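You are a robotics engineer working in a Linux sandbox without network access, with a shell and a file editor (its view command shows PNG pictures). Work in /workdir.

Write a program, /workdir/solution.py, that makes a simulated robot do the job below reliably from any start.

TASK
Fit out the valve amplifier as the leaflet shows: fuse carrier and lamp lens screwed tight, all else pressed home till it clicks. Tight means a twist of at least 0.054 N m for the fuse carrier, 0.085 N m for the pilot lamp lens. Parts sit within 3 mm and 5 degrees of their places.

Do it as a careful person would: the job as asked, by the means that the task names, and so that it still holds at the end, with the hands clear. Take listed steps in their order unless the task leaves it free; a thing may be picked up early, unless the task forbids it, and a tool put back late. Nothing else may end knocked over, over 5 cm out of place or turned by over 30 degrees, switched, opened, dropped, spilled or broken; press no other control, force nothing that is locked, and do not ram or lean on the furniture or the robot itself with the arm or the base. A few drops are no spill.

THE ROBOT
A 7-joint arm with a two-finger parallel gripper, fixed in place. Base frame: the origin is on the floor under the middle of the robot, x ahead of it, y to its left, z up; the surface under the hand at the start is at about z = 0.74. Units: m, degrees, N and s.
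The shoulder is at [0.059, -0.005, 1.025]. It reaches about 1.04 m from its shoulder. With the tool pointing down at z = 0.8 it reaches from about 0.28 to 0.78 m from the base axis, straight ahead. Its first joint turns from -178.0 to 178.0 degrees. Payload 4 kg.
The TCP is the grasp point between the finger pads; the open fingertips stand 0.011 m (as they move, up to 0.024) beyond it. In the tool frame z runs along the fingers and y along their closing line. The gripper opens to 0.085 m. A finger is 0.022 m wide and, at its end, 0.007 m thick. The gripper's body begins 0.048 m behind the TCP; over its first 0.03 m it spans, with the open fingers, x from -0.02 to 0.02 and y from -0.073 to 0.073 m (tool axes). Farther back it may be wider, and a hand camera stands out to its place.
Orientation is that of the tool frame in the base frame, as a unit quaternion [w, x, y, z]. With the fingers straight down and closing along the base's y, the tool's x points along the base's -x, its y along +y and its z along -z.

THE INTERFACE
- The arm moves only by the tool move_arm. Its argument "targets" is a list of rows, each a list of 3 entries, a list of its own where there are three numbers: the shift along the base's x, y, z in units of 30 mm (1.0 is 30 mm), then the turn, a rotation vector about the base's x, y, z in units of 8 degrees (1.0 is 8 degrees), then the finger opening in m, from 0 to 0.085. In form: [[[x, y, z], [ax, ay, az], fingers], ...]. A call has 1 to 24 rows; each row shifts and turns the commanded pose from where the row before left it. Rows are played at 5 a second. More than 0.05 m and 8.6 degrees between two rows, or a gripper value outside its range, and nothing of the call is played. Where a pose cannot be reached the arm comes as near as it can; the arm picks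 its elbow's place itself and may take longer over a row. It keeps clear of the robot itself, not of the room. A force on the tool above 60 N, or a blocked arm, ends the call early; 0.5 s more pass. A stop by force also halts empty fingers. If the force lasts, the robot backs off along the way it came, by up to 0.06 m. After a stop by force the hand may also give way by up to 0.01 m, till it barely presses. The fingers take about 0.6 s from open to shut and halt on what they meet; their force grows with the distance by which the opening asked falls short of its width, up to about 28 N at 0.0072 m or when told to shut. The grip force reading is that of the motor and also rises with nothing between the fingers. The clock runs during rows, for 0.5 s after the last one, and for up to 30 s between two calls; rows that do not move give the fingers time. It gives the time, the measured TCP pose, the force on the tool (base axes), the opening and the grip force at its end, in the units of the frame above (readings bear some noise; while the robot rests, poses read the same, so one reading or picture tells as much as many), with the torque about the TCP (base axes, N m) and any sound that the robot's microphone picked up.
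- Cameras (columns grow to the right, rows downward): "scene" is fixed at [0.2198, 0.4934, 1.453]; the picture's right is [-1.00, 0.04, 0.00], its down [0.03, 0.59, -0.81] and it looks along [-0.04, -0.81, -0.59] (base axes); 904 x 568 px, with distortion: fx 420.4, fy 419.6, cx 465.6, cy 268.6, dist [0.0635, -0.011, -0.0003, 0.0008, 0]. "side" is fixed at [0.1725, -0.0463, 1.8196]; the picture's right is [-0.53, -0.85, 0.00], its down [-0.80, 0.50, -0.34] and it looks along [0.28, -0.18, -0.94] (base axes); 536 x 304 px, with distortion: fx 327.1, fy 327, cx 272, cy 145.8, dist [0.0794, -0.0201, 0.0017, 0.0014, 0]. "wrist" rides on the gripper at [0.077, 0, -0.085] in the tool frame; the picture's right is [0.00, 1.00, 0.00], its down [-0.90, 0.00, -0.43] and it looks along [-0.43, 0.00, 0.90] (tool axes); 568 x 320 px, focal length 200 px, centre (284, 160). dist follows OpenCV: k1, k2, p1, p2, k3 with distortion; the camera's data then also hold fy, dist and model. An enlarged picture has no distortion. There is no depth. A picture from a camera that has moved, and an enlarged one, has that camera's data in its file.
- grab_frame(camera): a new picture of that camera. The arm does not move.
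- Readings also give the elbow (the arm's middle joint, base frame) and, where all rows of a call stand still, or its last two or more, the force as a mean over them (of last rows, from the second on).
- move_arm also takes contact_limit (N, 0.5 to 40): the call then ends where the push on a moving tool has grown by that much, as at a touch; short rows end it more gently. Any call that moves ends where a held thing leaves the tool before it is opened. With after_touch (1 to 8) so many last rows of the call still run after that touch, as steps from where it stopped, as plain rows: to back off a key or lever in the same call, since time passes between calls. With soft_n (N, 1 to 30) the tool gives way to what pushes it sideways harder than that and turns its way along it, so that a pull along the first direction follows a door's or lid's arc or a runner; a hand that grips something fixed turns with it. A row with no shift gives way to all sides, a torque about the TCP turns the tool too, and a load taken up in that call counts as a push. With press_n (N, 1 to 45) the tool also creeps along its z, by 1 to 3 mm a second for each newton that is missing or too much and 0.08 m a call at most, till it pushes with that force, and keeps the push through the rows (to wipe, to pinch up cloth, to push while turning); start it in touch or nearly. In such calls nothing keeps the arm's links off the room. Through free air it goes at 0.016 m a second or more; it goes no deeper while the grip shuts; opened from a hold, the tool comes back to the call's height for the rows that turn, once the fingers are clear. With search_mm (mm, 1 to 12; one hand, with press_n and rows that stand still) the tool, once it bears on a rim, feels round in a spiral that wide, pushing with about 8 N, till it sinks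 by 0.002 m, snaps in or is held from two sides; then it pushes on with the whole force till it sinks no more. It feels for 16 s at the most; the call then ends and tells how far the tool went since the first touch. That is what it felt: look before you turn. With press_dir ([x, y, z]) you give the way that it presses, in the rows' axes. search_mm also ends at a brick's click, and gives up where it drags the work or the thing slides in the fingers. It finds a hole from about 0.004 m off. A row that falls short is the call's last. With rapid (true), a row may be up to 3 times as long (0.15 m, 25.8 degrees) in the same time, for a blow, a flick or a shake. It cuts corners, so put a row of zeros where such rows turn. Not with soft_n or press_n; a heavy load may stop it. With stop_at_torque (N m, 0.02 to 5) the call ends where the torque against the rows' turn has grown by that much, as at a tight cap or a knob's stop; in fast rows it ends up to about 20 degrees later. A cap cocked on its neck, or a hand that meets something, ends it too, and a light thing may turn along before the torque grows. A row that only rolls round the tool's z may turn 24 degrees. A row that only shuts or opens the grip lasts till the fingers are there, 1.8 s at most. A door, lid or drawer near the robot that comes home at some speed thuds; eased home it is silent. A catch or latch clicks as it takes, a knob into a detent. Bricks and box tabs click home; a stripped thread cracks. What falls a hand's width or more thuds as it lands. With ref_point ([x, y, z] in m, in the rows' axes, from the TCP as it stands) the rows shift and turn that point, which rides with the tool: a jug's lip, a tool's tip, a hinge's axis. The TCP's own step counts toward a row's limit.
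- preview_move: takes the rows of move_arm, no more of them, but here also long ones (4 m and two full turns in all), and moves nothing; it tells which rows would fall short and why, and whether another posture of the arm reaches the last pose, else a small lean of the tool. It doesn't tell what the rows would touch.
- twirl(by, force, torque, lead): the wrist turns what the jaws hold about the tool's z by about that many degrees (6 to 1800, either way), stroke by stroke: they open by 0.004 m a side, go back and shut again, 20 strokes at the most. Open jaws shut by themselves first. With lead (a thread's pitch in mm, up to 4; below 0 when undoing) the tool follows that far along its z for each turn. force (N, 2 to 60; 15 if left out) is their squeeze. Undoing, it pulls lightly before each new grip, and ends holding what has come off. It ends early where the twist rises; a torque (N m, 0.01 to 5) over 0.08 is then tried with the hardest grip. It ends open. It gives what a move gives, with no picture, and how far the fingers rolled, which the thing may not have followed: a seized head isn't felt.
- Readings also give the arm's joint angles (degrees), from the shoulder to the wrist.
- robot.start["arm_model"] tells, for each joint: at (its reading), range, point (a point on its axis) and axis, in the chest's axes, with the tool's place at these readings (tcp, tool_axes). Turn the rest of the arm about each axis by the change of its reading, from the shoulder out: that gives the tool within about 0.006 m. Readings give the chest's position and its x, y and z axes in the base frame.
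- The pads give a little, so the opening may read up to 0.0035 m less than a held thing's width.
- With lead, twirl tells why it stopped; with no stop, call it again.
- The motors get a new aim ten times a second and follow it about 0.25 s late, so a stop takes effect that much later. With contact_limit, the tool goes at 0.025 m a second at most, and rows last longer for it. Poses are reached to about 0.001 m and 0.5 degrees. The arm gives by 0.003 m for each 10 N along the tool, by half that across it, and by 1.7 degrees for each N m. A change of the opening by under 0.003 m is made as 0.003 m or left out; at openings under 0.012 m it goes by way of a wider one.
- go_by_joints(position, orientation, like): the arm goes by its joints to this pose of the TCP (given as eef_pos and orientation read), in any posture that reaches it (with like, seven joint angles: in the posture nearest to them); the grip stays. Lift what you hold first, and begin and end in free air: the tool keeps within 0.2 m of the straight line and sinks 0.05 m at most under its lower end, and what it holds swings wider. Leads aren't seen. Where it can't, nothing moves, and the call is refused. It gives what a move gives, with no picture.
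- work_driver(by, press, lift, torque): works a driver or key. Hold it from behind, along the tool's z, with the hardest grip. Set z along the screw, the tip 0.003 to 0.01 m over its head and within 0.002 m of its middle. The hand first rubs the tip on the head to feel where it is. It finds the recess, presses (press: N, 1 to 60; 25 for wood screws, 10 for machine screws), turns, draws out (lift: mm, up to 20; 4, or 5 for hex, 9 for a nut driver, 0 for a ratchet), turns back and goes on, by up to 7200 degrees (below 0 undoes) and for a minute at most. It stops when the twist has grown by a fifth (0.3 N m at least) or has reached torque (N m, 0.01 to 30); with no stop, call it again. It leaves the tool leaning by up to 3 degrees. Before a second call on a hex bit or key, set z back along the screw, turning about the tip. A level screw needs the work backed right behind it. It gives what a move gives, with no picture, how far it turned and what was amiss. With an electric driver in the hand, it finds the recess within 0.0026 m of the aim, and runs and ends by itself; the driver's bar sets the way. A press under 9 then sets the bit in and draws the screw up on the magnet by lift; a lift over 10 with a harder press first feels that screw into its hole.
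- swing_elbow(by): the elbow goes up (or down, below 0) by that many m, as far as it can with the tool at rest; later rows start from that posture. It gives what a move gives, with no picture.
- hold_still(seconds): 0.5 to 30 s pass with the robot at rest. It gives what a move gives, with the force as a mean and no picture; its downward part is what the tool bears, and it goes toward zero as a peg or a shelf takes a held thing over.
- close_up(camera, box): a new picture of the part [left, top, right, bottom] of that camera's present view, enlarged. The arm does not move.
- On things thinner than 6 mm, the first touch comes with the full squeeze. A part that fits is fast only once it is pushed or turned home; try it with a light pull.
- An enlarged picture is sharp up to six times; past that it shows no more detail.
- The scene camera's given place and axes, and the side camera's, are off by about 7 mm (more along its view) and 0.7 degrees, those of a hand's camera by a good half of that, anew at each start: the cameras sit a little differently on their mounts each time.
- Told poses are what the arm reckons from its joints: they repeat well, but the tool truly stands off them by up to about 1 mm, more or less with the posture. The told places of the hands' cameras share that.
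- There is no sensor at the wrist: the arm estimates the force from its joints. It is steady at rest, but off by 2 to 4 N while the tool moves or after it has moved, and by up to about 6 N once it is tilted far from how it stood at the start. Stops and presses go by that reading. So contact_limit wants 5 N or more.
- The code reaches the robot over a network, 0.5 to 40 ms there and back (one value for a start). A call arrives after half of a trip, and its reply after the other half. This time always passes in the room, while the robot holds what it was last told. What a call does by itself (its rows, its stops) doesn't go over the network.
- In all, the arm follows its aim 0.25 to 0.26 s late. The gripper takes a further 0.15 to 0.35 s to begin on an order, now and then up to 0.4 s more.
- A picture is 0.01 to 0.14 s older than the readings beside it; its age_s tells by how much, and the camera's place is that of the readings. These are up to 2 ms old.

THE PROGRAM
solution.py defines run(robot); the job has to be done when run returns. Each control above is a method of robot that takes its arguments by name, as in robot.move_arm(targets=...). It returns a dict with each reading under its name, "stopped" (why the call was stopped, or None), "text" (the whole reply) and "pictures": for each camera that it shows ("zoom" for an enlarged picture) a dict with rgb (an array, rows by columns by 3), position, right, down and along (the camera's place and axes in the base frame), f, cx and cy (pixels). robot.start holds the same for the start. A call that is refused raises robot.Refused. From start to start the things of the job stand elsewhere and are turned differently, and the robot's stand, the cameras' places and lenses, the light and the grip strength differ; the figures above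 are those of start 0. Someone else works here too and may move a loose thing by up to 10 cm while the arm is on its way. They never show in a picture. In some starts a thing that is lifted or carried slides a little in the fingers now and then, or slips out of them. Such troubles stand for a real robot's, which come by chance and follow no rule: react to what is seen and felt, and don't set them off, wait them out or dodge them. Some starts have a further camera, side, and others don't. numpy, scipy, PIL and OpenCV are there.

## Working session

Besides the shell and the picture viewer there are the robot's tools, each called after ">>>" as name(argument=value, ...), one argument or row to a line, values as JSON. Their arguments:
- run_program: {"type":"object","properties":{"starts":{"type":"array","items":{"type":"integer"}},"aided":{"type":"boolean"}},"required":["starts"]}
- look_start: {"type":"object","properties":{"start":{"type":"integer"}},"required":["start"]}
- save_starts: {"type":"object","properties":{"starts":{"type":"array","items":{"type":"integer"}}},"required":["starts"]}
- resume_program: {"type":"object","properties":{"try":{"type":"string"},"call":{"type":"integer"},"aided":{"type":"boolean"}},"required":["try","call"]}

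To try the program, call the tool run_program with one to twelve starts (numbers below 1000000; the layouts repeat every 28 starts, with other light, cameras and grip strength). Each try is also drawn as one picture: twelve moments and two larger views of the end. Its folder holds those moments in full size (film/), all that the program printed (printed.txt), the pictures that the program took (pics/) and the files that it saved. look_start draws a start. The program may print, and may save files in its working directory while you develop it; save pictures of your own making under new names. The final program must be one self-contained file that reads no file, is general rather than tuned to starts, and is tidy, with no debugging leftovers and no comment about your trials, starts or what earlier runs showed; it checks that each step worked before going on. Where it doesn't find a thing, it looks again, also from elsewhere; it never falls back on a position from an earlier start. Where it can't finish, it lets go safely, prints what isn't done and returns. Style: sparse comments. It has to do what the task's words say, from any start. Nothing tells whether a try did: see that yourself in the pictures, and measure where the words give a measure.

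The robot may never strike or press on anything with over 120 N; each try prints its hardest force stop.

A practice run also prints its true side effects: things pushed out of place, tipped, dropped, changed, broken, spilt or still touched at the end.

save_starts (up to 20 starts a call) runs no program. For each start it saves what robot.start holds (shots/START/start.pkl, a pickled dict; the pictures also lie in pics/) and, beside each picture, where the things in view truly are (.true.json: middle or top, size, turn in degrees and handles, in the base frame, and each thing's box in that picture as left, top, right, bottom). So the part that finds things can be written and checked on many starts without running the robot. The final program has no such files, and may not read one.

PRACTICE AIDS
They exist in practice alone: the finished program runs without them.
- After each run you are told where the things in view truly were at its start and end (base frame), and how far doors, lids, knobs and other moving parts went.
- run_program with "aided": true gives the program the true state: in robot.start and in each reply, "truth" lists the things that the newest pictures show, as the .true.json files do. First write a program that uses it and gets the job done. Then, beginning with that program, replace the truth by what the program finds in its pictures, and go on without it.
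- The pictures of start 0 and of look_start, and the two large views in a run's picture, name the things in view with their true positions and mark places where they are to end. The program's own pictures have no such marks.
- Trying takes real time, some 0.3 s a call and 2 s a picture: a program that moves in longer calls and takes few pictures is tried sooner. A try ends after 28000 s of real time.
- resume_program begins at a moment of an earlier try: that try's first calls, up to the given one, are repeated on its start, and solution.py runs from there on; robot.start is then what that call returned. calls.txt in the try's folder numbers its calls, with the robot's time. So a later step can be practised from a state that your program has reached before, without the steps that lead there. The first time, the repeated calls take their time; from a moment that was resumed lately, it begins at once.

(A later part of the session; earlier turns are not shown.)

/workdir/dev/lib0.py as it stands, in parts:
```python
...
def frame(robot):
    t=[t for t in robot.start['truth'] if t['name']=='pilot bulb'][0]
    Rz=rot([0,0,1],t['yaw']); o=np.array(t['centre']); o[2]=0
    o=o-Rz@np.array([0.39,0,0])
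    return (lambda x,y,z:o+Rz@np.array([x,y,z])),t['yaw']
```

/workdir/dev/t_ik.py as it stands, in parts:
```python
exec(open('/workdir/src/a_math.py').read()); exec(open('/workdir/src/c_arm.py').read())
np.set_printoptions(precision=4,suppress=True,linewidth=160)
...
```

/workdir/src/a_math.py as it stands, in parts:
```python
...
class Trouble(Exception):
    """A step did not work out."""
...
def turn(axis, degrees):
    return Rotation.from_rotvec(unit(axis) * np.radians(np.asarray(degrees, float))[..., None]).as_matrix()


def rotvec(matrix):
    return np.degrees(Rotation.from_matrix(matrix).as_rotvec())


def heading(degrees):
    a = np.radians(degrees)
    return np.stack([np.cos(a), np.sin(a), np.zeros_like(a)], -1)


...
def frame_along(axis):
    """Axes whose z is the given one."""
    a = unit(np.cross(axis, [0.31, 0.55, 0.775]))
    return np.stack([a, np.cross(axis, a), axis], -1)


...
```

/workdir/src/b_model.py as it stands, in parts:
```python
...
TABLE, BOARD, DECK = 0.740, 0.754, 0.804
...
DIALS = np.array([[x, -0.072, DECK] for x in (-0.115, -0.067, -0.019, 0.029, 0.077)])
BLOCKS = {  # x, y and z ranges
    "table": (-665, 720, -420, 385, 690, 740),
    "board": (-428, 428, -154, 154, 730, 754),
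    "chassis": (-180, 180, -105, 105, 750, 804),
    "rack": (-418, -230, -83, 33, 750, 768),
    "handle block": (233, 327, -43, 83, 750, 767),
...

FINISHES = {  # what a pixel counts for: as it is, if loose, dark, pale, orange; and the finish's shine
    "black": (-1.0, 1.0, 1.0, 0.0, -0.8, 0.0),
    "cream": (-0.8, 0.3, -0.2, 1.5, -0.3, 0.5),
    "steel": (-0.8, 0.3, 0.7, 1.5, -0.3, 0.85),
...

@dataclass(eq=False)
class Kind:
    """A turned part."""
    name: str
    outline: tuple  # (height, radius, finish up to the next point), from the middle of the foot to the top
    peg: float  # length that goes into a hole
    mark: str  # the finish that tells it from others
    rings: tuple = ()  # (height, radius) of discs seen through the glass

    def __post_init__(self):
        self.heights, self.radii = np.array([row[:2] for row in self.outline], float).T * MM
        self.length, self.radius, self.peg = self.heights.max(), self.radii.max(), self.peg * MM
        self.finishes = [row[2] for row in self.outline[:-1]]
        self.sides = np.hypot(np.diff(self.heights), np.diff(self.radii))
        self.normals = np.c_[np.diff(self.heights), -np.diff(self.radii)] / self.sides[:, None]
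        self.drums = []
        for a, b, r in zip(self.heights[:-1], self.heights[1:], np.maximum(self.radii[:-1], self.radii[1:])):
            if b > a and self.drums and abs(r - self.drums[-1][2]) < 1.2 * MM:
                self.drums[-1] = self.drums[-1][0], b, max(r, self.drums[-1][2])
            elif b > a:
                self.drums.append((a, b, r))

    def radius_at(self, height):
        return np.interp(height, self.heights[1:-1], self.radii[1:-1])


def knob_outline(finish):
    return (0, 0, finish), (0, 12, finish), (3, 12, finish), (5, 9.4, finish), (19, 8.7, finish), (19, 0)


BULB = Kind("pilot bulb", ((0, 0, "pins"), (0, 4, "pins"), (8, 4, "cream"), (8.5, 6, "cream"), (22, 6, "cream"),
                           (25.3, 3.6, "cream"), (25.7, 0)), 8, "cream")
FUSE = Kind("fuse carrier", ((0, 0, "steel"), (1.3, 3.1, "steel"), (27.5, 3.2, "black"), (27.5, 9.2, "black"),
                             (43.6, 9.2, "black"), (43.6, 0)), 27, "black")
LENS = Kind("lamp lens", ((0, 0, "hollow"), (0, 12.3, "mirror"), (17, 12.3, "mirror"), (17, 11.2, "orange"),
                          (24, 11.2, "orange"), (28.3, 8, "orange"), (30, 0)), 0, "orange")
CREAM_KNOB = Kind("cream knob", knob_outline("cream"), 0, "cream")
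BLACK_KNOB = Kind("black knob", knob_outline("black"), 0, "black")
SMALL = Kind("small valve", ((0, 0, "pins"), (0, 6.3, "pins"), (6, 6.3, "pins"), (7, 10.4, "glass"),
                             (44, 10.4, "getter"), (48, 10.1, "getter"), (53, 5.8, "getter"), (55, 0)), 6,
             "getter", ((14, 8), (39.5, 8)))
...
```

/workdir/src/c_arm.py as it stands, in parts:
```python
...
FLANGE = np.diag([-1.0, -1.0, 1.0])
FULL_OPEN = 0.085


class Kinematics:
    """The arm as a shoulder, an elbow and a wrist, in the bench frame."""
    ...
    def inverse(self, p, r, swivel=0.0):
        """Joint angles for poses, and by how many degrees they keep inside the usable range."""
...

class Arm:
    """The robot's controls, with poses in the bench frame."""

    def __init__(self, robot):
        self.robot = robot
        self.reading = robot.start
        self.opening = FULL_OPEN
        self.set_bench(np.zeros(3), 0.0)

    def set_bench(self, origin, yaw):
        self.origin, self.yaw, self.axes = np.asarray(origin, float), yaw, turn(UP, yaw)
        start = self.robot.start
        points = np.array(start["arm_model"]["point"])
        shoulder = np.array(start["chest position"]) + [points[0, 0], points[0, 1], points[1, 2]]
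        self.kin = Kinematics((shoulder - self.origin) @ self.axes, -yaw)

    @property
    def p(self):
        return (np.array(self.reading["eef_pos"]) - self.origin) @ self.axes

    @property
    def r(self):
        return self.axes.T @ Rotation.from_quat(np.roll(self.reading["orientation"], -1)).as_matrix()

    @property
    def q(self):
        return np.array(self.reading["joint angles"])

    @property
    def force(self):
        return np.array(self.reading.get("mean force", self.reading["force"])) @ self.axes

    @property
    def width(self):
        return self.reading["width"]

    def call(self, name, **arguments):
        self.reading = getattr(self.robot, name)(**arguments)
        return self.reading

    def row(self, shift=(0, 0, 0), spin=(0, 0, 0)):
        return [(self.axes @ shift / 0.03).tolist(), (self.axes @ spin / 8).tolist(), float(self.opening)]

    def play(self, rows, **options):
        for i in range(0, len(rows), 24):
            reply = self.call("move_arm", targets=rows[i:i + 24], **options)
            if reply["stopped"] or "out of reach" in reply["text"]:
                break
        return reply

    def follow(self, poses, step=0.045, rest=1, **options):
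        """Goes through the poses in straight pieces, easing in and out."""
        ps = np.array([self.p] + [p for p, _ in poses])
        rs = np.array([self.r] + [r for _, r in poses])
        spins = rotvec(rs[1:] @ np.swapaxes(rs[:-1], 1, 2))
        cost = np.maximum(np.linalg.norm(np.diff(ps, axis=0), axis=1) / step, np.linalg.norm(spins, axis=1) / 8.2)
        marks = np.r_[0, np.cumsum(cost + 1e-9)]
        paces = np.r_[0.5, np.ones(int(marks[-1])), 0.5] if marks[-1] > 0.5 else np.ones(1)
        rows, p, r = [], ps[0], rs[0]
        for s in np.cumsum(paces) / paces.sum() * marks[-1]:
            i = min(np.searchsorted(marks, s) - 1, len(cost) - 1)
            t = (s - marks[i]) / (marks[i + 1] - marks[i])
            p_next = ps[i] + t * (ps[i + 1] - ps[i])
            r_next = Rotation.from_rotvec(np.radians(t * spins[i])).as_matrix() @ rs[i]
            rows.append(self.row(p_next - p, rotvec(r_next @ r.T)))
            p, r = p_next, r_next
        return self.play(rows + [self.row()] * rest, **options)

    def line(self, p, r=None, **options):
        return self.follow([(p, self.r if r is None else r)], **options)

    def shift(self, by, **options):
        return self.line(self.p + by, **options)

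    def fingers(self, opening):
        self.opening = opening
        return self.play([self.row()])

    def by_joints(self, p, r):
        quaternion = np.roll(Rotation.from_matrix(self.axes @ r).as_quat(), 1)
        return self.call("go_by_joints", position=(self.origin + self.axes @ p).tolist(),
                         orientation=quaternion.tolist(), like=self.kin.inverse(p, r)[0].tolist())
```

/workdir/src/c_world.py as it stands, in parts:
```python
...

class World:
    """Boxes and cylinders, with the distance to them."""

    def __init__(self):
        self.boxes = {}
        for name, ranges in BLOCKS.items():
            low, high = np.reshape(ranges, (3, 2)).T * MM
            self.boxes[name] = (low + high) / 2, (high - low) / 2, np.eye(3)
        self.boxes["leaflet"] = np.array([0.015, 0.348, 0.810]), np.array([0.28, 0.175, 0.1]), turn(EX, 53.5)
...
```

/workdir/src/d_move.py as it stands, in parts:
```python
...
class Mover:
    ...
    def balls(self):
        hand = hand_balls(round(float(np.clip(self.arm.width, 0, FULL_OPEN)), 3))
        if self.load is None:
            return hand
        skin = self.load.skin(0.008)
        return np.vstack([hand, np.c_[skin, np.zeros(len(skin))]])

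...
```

View /workdir/tmp/m.png

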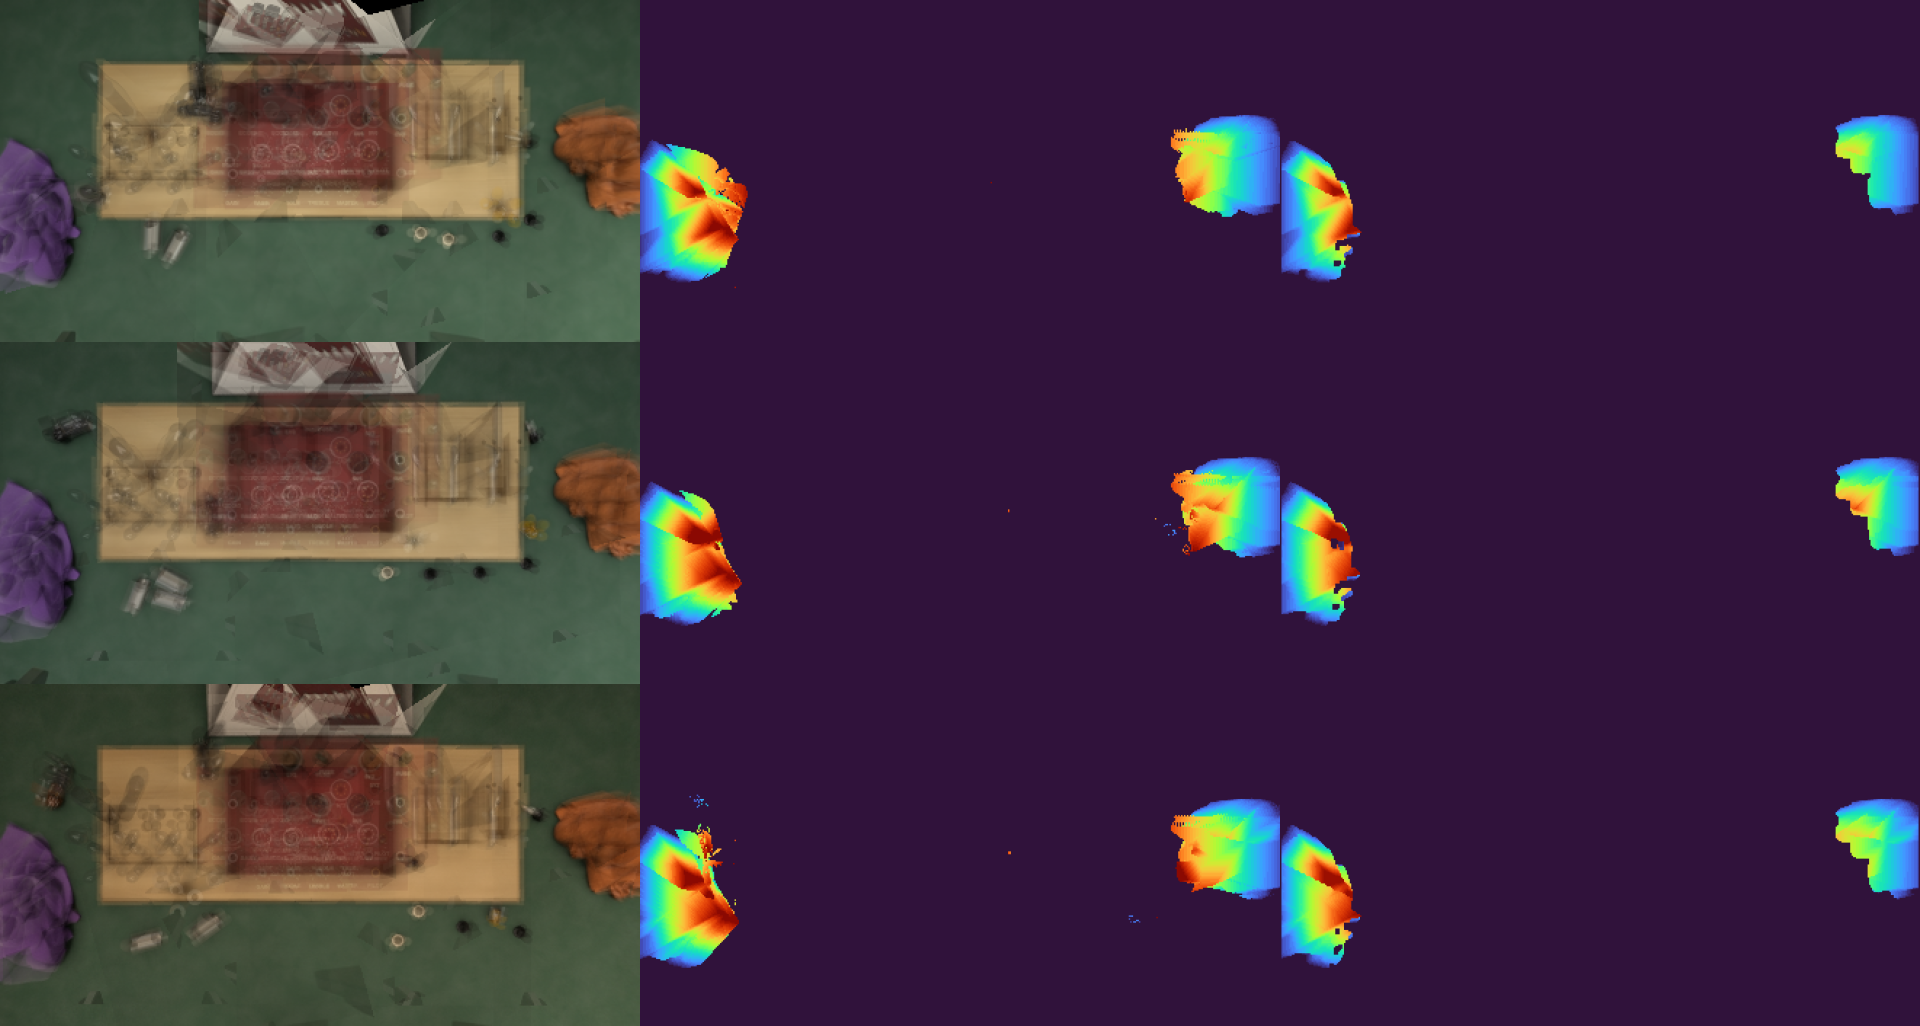

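```bash
cd /workdir; cp -r src tmp/src_v1; python3 - <<'E'
s=open('src/b_model.py').read()
old=s[s.index('@dataclass(eq=False)\nclass Kind'):]
new='''@dataclass(eq=False)
class Kind:
    """A turned part."""
    name: str
    outline: tuple  # (height, radius, finish up to the next point), from the middle of the foot to the top
    mark: str  # the finish that tells it from others
    grips: tuple = ()  # ranges of height where the fingers may take it
    peg: float = 0  # length that goes into a hole
    rings: tuple = ()  # (height, radius) of discs seen through the glass

    def __post_init__(self):
        self.heights, self.radii = np.array([row[:2] for row in self.outline], float).T * MM
        self.length, self.radius, self.peg = self.heights.max(), self.radii.max(), self.peg * MM
        self.finishes = [row[2] for row in self.outline[:-1]]
        self.sides = np.hypot(np.diff(self.heights), np.diff(self.radii))
        self.normals = np.c_[np.diff(self.heights), -np.diff(self.radii)] / self.sides[:, None]
        self.drums = []
        for a, b, r in zip(self.heights[:-1], self.heights[1:], np.maximum(self.radii[:-1], self.radii[1:])):
            if b > a and self.drums and abs(r - self.drums[-1][2]) < 1.2 * MM:
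                self.drums[-1] = self.drums[-1][0], b, max(r, self.drums[-1][2])
            elif b > a:
                self.drums.append((a, b, r))

    def radius_at(self, height):
        return np.interp(height, self.heights[1:-1], self.radii[1:-1])


def knob(colour):
    outline = (0, 0, colour), (0, 12, colour), (3, 12, colour), (5, 9.4, colour), (19, 8.7, colour), (19, 0)
    return Kind(colour + " knob", outline, colour, ((5.5, 19),))


def rod(name, length, radius):
    return Kind(name, ((0, 0, "steel"), (0, radius, "steel"), (length, radius, "steel"), (length, 0)), "steel")


BULB = Kind("pilot bulb", ((0, 0, "pins"), (0, 4, "pins"), (8, 4, "cream"), (8.5, 6, "cream"), (22, 6, "cream"),
                           (25.3, 3.6, "cream"), (25.7, 0)), "cream", ((9, 22),), 8)
FUSE = Kind("fuse carrier", ((0, 0, "steel"), (1.3, 3.1, "steel"), (27.5, 3.2, "black"), (27.5, 9.2, "black"),
                             (43.6, 9.2, "black"), (43.6, 0)), "black", ((28, 43.5),), 27)
LENS = Kind("lamp lens", ((0, 0, "hollow"), (0, 12.3, "mirror"), (17, 12.3, "mirror"), (17, 11.2, "orange"),
                          (24, 11.2, "orange"), (28.3, 8, "orange"), (30, 0)), "orange", ((0.5, 16.5),))
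CREAM_KNOB, BLACK_KNOB = knob("cream"), knob("black")
SMALL = Kind("small valve", ((0, 0, "pins"), (0, 6.3, "pins"), (6, 6.3, "pins"), (7, 10.4, "glass"),
                             (44, 10.4, "getter"), (48, 10.1, "getter"), (53, 5.8, "getter"), (55, 0)),
             "getter", ((8, 47),), 6, ((14, 8), (39.5, 8)))
SHIELD = Kind("valve shield", ((0, 0, "hollow"), (0, 13.9, "steel"), (58.5, 13.9, "steel"), (60, 12, "steel"),
                               (60, 5.5, "black"), (60, 0)), "steel", ((1, 58),))
OCTAL = (0, 0, "pins"), (0, 3.7, "pins"), (3.5, 3.7, "pins"), (3.5, 9.7, "pins")
POWER = Kind("power valve", (*OCTAL, (12.5, 9.7, "black"), (12.5, 15.9, "black"), (31, 15.9, "black"),
                             (31, 14.5, "glass"), (67.5, 14.5, "getter"), (73, 14, "getter"), (80, 8.5, "getter"),
                             (83, 0)), "black", ((13, 30.5), (31.5, 71)), 12.5, ((39.5, 12), (67, 12)))
RECTIFIER = Kind("rectifier", (*OCTAL, (12.5, 9.7, "orange"), (12.5, 15.9, "orange"), (30.5, 15.9, "orange"),
                               (30.5, 14.5, "glass"), (39, 15.5, "glass"), (61, 19.5, "glass"), (71, 17.5, "glass"),
                               (80, 13, "glass"), (85.5, 12.6, "getter"), (91, 12.3, "getter"), (95, 7.5, "getter"),
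                               (97, 0)), "orange", ((13, 30), (56, 66), (80, 91)), 12.5, ((39.5, 12), (75, 12)))
BAR, LEG, PEG = rod("bar", 70, 6), rod("leg", 42, 6), rod("peg", 10, 3.7)
HANDLE = Kind("handle", rod("", 68, 51).outline, "steel", peg=10)
BAR_HEIGHT, LEG_SPREAD = 0.062, 0.045


@dataclass(eq=False)
class Part:
    kind: Kind
    foot: np.ndarray
    frame: np.ndarray  # its z runs from foot to top; a handle's bar lies along its y
    score: float = 0.0

    @classmethod
    def about(cls, kind, middle, axis, score=0.0):
        return cls(kind, middle - axis * kind.length / 2, frame_along(axis), score)

    @property
    def axis(self):
        return self.frame[:, 2]

    @property
    def middle(self):
        return self.at(self.kind.length / 2)

    def at(self, height):
        return self.foot + np.asarray(height)[..., None] * self.axis

    def carried(self, p, r):
        """The part as it lies when the frame that it is given in takes that pose."""
        return Part(self.kind, p + r @ self.foot, r @ self.frame, self.score)

    def seen_from(self, p, r):
        return self.carried(-p @ r, r.T)

    def moved(self, shift, spin=(0, 0, 0)):
        r = Rotation.from_rotvec(spin).as_matrix()
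        return self.carried(self.middle + shift - r @ self.middle, r)

    def pieces(self):
        """The turned parts that it consists of."""
        if self.kind is not HANDLE:
            return [self]
        pieces = [Part.about(BAR, BAR_HEIGHT * UP, EY)]
        pieces += [Part(kind, np.array([0, y, z]), np.eye(3)) for y in (-LEG_SPREAD, LEG_SPREAD)
                   for kind, z in ((LEG, HANDLE.peg), (PEG, 0))]
        return [piece.carried(self.foot, self.frame) for piece in pieces]

    def drums(self):
        stretch = {BAR: 0.016}
        return [(piece.at((a + b) / 2), piece.axis, (b - a) / 2 + stretch.get(piece.kind, 0), radius)
                for piece in self.pieces() for a, b, radius in piece.kind.drums]

    def skin(self, spacing=0.005):
        """Points on its surface."""
        points = []
        for piece in self.pieces():
            kind = piece.kind
            heights = np.r_[kind.heights + 1e-6, kind.heights - 1e-6, np.arange(0, kind.length, spacing)]
            heights = np.unique(heights.clip(0, kind.length))
            ring = heading(np.arange(0, 360, 30)) @ piece.frame.T
            points.append(piece.at(heights)[:, None] + kind.radius_at(heights)[:, None, None] * ring)
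        return np.vstack(points).reshape(-1, 3)


def upright(kind, x, y, z):
    return Part(kind, np.array([x, y, z]) * MM, np.eye(3))


HOLDERS = [upright(BULB, 385, -15, 775), upright(FUSE, 385, 45, 756)]
HOLDERS += [upright(kind, x, y, z) for x in (-258, -324, -390)
            for kind, y, z in ((SMALL, -64, 762), (POWER, 6, 755.5), (RECTIFIER, 6, 755.5))]
HOLDERS += [upright(HANDLE, x, 20, 758) for x in (250, 310)]


@dataclass(eq=False)
class Seat:
    label: str
    home: Part
    rim: float  # height of the foot where a part that is off centre is held up
    clear: float  # height of the foot over all that stands on the seat
    torque: float = 0  # to screw it with


SEATS = [Seat("PILOT", upright(BULB, 124, -72, 801), 0.809, 0.809),
         Seat("FUSE", upright(FUSE, 122, 66, 782), 0.809, 0.809, 0.08),
         Seat("PILOT", upright(LENS, 124, -72, 804), 0.811, 0.827, 0.12)]
SEATS += [Seat(f"dial {i + 1}", upright(BLACK_KNOB if 0 < i < 4 else CREAM_KNOB, x / MM, -72, 806), 0.815, 0.815)
          for i, x in enumerate(DIALS[:, 0])]
SEATS += [Seat(f"ECC83 {i + 1}", upright(kind, x, -12, z), rim, clear)
          for kind, z, rim, clear in ((SMALL, 805, 0.814, 0.820), (SHIELD, 804, 0.820, 0.860))
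          for i, x in enumerate((-118, -66, -14))]
SEATS += [Seat(label, upright(kind, x, y, 796), 0.8083, 0.8083) for label, kind, x, y in
          (("5Y3", RECTIFIER, 66, 66), ("left 6V6", POWER, 46, -8), ("right 6V6", POWER, 112, -8))]
SEATS += [Seat(side + " grommets", upright(HANDLE, x, 0, 796), 0.806, 0.806)
          for side, x in (("left", -166), ("right", 166))]


'''
s=s.replace(old,new); open('src/b_model.py','w').write(s)

s=open('src/c_world.py').read()
old=s[s.index('class World'):]
new='''def drum_distance(points, middle, axis, half, radius):
    local = points - middle.astype(points.dtype)
    along = local @ axis.astype(points.dtype)
    a = np.abs(along) - half
    b = np.sqrt(np.maximum(np.einsum("...i,...i", local, local) - along ** 2, 0)) - radius
    return np.hypot(np.maximum(a, 0), np.maximum(b, 0)) + np.minimum(np.maximum(a, b), 0)


def box_distance(points, middle, half, axes):
    d = np.abs((points - middle.astype(points.dtype)) @ axes.astype(points.dtype)) - half.astype(points.dtype)
    outside = np.maximum(d, 0)
    depth = np.minimum(np.maximum(np.maximum(d[:, 0], d[:, 1]), d[:, 2]), 0)
    return np.sqrt(np.einsum("ij,ij->i", outside, outside)) + depth


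def distance_to(parts, points):
    return np.min([drum_distance(points, *drum) for part in parts for drum in part.drums()]
                  or [np.ones(points.shape[:-1])], 0)


def box(ranges):
    low, high = np.reshape(ranges, (3, 2)).T * MM
    return (low + high) / 2, (high - low) / 2, np.eye(3)


class World:
    """Boxes and cylinders, with the distance to them."""

    def __init__(self):
        self.boxes = {name: box(ranges) for name, ranges in BLOCKS.items()}
        self.boxes["leaflet"] = np.array([0.015, 0.348, 0.810]), np.array([0.28, 0.175, 0.1]), turn(EX, 53.5)
        self.posts = [(np.array([x, y, DECK / MM]) * MM, UP, top * MM - DECK, radius * MM) for x, y, radius, top in POSTS]
        self.unseen = [box((-650, -150, -400, 400, 740, 855)), box((-700, 700, -400, 400, 740, 825))]
        self.fitted, self.loose, self.heaps = [], [], []

    def distance(self, points, reach=0.08, without=None, loose=True):
        """Distance from points to all that lies within reach of them."""
        flat = points.reshape(-1, 3).astype(np.float32)
        nearest = np.full(len(flat), reach, np.float32)
        if not len(flat):
            return nearest.reshape(points.shape[:-1])
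        columns = np.ascontiguousarray(flat.T)
        low, high = columns.min(1), columns.max(1)
        parts = self.fitted + self.loose * loose
        drums = self.posts + self.heaps * loose + [drum for part in parts if part is not without for drum in part.drums()]
        solids = [(box_distance, b, np.abs(b[2]) @ b[1]) for b in [*self.boxes.values()] + self.unseen * loose]
        solids += [(drum_distance, d, np.abs(d[1]) * d[2] + d[3]) for d in drums]
        for measure, solid, span in solids:
            first, last = solid[0] - span - reach, solid[0] + span + reach
            if (first < high).all() and (last > low).all():
                near = np.flatnonzero((columns[2] < last[2]) & (columns[0] > first[0]) & (columns[0] < last[0])
                                      & (columns[1] > first[1]) & (columns[1] < last[1]))
                nearest[near] = np.minimum(nearest[near], measure(flat[near], *solid))
        return nearest.reshape(points.shape[:-1])

    def clearance(self, p, r, balls, **options):
        """The least gap between the balls, riding with the tool, and the world, for each pose."""
        points = p[..., None, :] + balls[:, :3] @ np.swapaxes(r, -1, -2)
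        return (self.distance(points, **options) - balls[:, 3]).min(-1)


'''
s=s.replace(old,new); open('src/c_world.py','w').write(s)
s=open('src/b_model.py').read()
s=s.replace('''

FINISHES = {''','''POSTS = [(x / MM, -72, 4, 815) for x in DIALS[:, 0]] + [(x, -12, 12.5, 820) for x in (-118, -66, -14)]  # x, y, r, top
POSTS += [(46, -8, 16, 808.3), (112, -8, 16, 808.3), (66, 66, 16, 808.3), (124, -72, 8.5, 809), (122, 66, 9.5, 809)]

FINISHES = {''',1); open('src/b_model.py','w').write(s)

s=open('src/c_arm.py').read()
old=s[s.index('class Arm'):]
new='''class Arm:
    """The robot's controls, with poses in the bench frame."""

    def __init__(self, robot):
        self.robot = robot
        self.reading = robot.start
        self.opening = FULL_OPEN
        self.snapped = False
        self.set_bench(np.zeros(3), 0.0)

    def set_bench(self, origin, yaw):
        self.origin, self.yaw, self.axes = np.asarray(origin, float), yaw, turn(UP, yaw)
        start = self.robot.start
        points = np.array(start["arm_model"]["point"])
        shoulder = np.array(start["chest position"]) + [points[0, 0], points[0, 1], points[1, 2]]
        self.kin = Kinematics((shoulder - self.origin) @ self.axes, -yaw)
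        self.aim = self.p, self.r

    @property
    def p(self):
        return (np.array(self.reading["eef_pos"]) - self.origin) @ self.axes

    @property
    def r(self):
        return self.axes.T @ Rotation.from_quat(np.roll(self.reading["orientation"], -1)).as_matrix()

    @property
    def q(self):
        return np.array(self.reading["joint angles"])

    @property
    def force(self):
        return np.array(self.reading.get("mean force", self.reading["force"])) @ self.axes

    @property
    def width(self):
        return self.reading["width"]

    def call(self, name, **arguments):
        self.reading = getattr(self.robot, name)(**arguments)
        self.snapped |= any(line.startswith("heard") and "snap" in line for line in self.reading["text"].split("\\n"))
        self.aim = self.p, self.r
        return self.reading

    def play(self, steps, **options):
        """Plays (shift, turn) steps from the commanded pose; tells why they ended early, if they did."""
        for i in range(0, len(steps), 24):
            p, r = self.aim
            rows = []
            for shift, spin in steps[i:i + 24]:
                rows.append([(self.axes @ shift / 0.03).tolist(), (self.axes @ spin / 8).tolist(), float(self.opening)])
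                p, r = p + shift, Rotation.from_rotvec(spin, degrees=True).as_matrix() @ r
            reply = self.call("move_arm", targets=rows, **options)
            if "left the tool" in reply["text"]:
                raise Trouble("the part slipped out")
            if reply["stopped"] or "out of reach" in reply["text"]:
                return reply["stopped"] or "out of reach"
            if "press_n" not in options:
                self.aim = p, r
        return None

    def follow(self, poses, step=0.045, rest=1, **options):
        """Goes through the poses in straight pieces, easing in and out."""
        ps, rs = (np.array(x) for x in zip(self.aim, *poses))
        spins = rotvec(rs[1:] @ np.swapaxes(rs[:-1], 1, 2))
        cost = np.maximum(np.linalg.norm(np.diff(ps, axis=0), axis=1) / step, np.linalg.norm(spins, axis=1) / 8.2)
        marks = np.r_[0, np.cumsum(cost + 1e-9)]
        paces = np.r_[0.5, np.ones(int(marks[-1])), 0.5] if marks[-1] > 0.5 else np.ones(1)
        steps, p, r = [], ps[0], rs[0]
        for s in np.cumsum(paces) / paces.sum() * marks[-1]:
            i = min(np.searchsorted(marks, s) - 1, len(cost) - 1)
            t = (s - marks[i]) / (marks[i + 1] - marks[i])
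            p_next = ps[i] + t * (ps[i + 1] - ps[i])
            r_next = Rotation.from_rotvec(t * spins[i], degrees=True).as_matrix() @ rs[i]
            steps.append((p_next - p, rotvec(r_next @ r.T)))
            p, r = p_next, r_next
        return self.play(steps + [STILL] * rest, **options)

    def line(self, p, r=None, **options):
        return self.follow([(p, self.aim[1] if r is None else r)], **options)

    def fingers(self, opening):
        self.opening = min(opening, FULL_OPEN)
        self.play([STILL])

    def by_joints(self, p, r):
        quaternion = np.roll(Rotation.from_matrix(self.axes @ r).as_quat(), 1)
        return self.call("go_by_joints", position=(self.origin + self.axes @ p).tolist(),
                         orientation=quaternion.tolist(), like=self.kin.inverse(p, r)[0].tolist())


'''
s=s.replace(old,new).replace('FULL_OPEN = 0.085\n','FULL_OPEN = 0.085\nSTILL = np.zeros(3), np.zeros(3)\n'); open('src/c_arm.py','w').write(s)
E
python3 - <<'E'
import pickle
st=pickle.load(open('/workdir/shots/0/start.pkl','rb')); print(st.keys())
E
grep -h -o "\['[^]]*\]" runs/01[0-4]*/printed.txt | sed 's/[0-9.]\+/N/g' | sort | uniq -c | sort -rn | head -20 | cut -c1-330
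```

```text
dict_keys(['stopped', 'text', 'time', 'eef_pos', 'orientation', 'force', 'ft_torque', 'width', 'grasp_force', 'joint angles', 'elbow', 'chest position', 'chest axes', 'pictures', 'arm_model'])
      8 ['out of reach, approached as far as the arm can: row N (row N: joint N at its end (N is at the shoulder); short by N m and N degrees)']
      3 ['the tool went since the first touch: [-N, N, -N]
      3 ['fingers rolled: N', 'strokes: N', 'stopped: the jaws are shut, and hold nothing']
      2 ['stopped in row N: the held thing left the tool; the commanded pose is now the measured one']
      1 ['the tool went since the first touch: [N, -N, -N]
      1 ['stopped', 'text', 'taken', 'truth', 'pictures']
      1 ['out of reach, approached as far as the arm can: row N (row N: joint N at its end (N is at the shoulder); short by N m and N degrees)', 'stopped in row N: the held thing left the tool; the commanded pose is now the measured one']
      1 ['fingers rolled: N', 'strokes: N', 'stopped: the twist at the wrist rose to the torque asked for']
```

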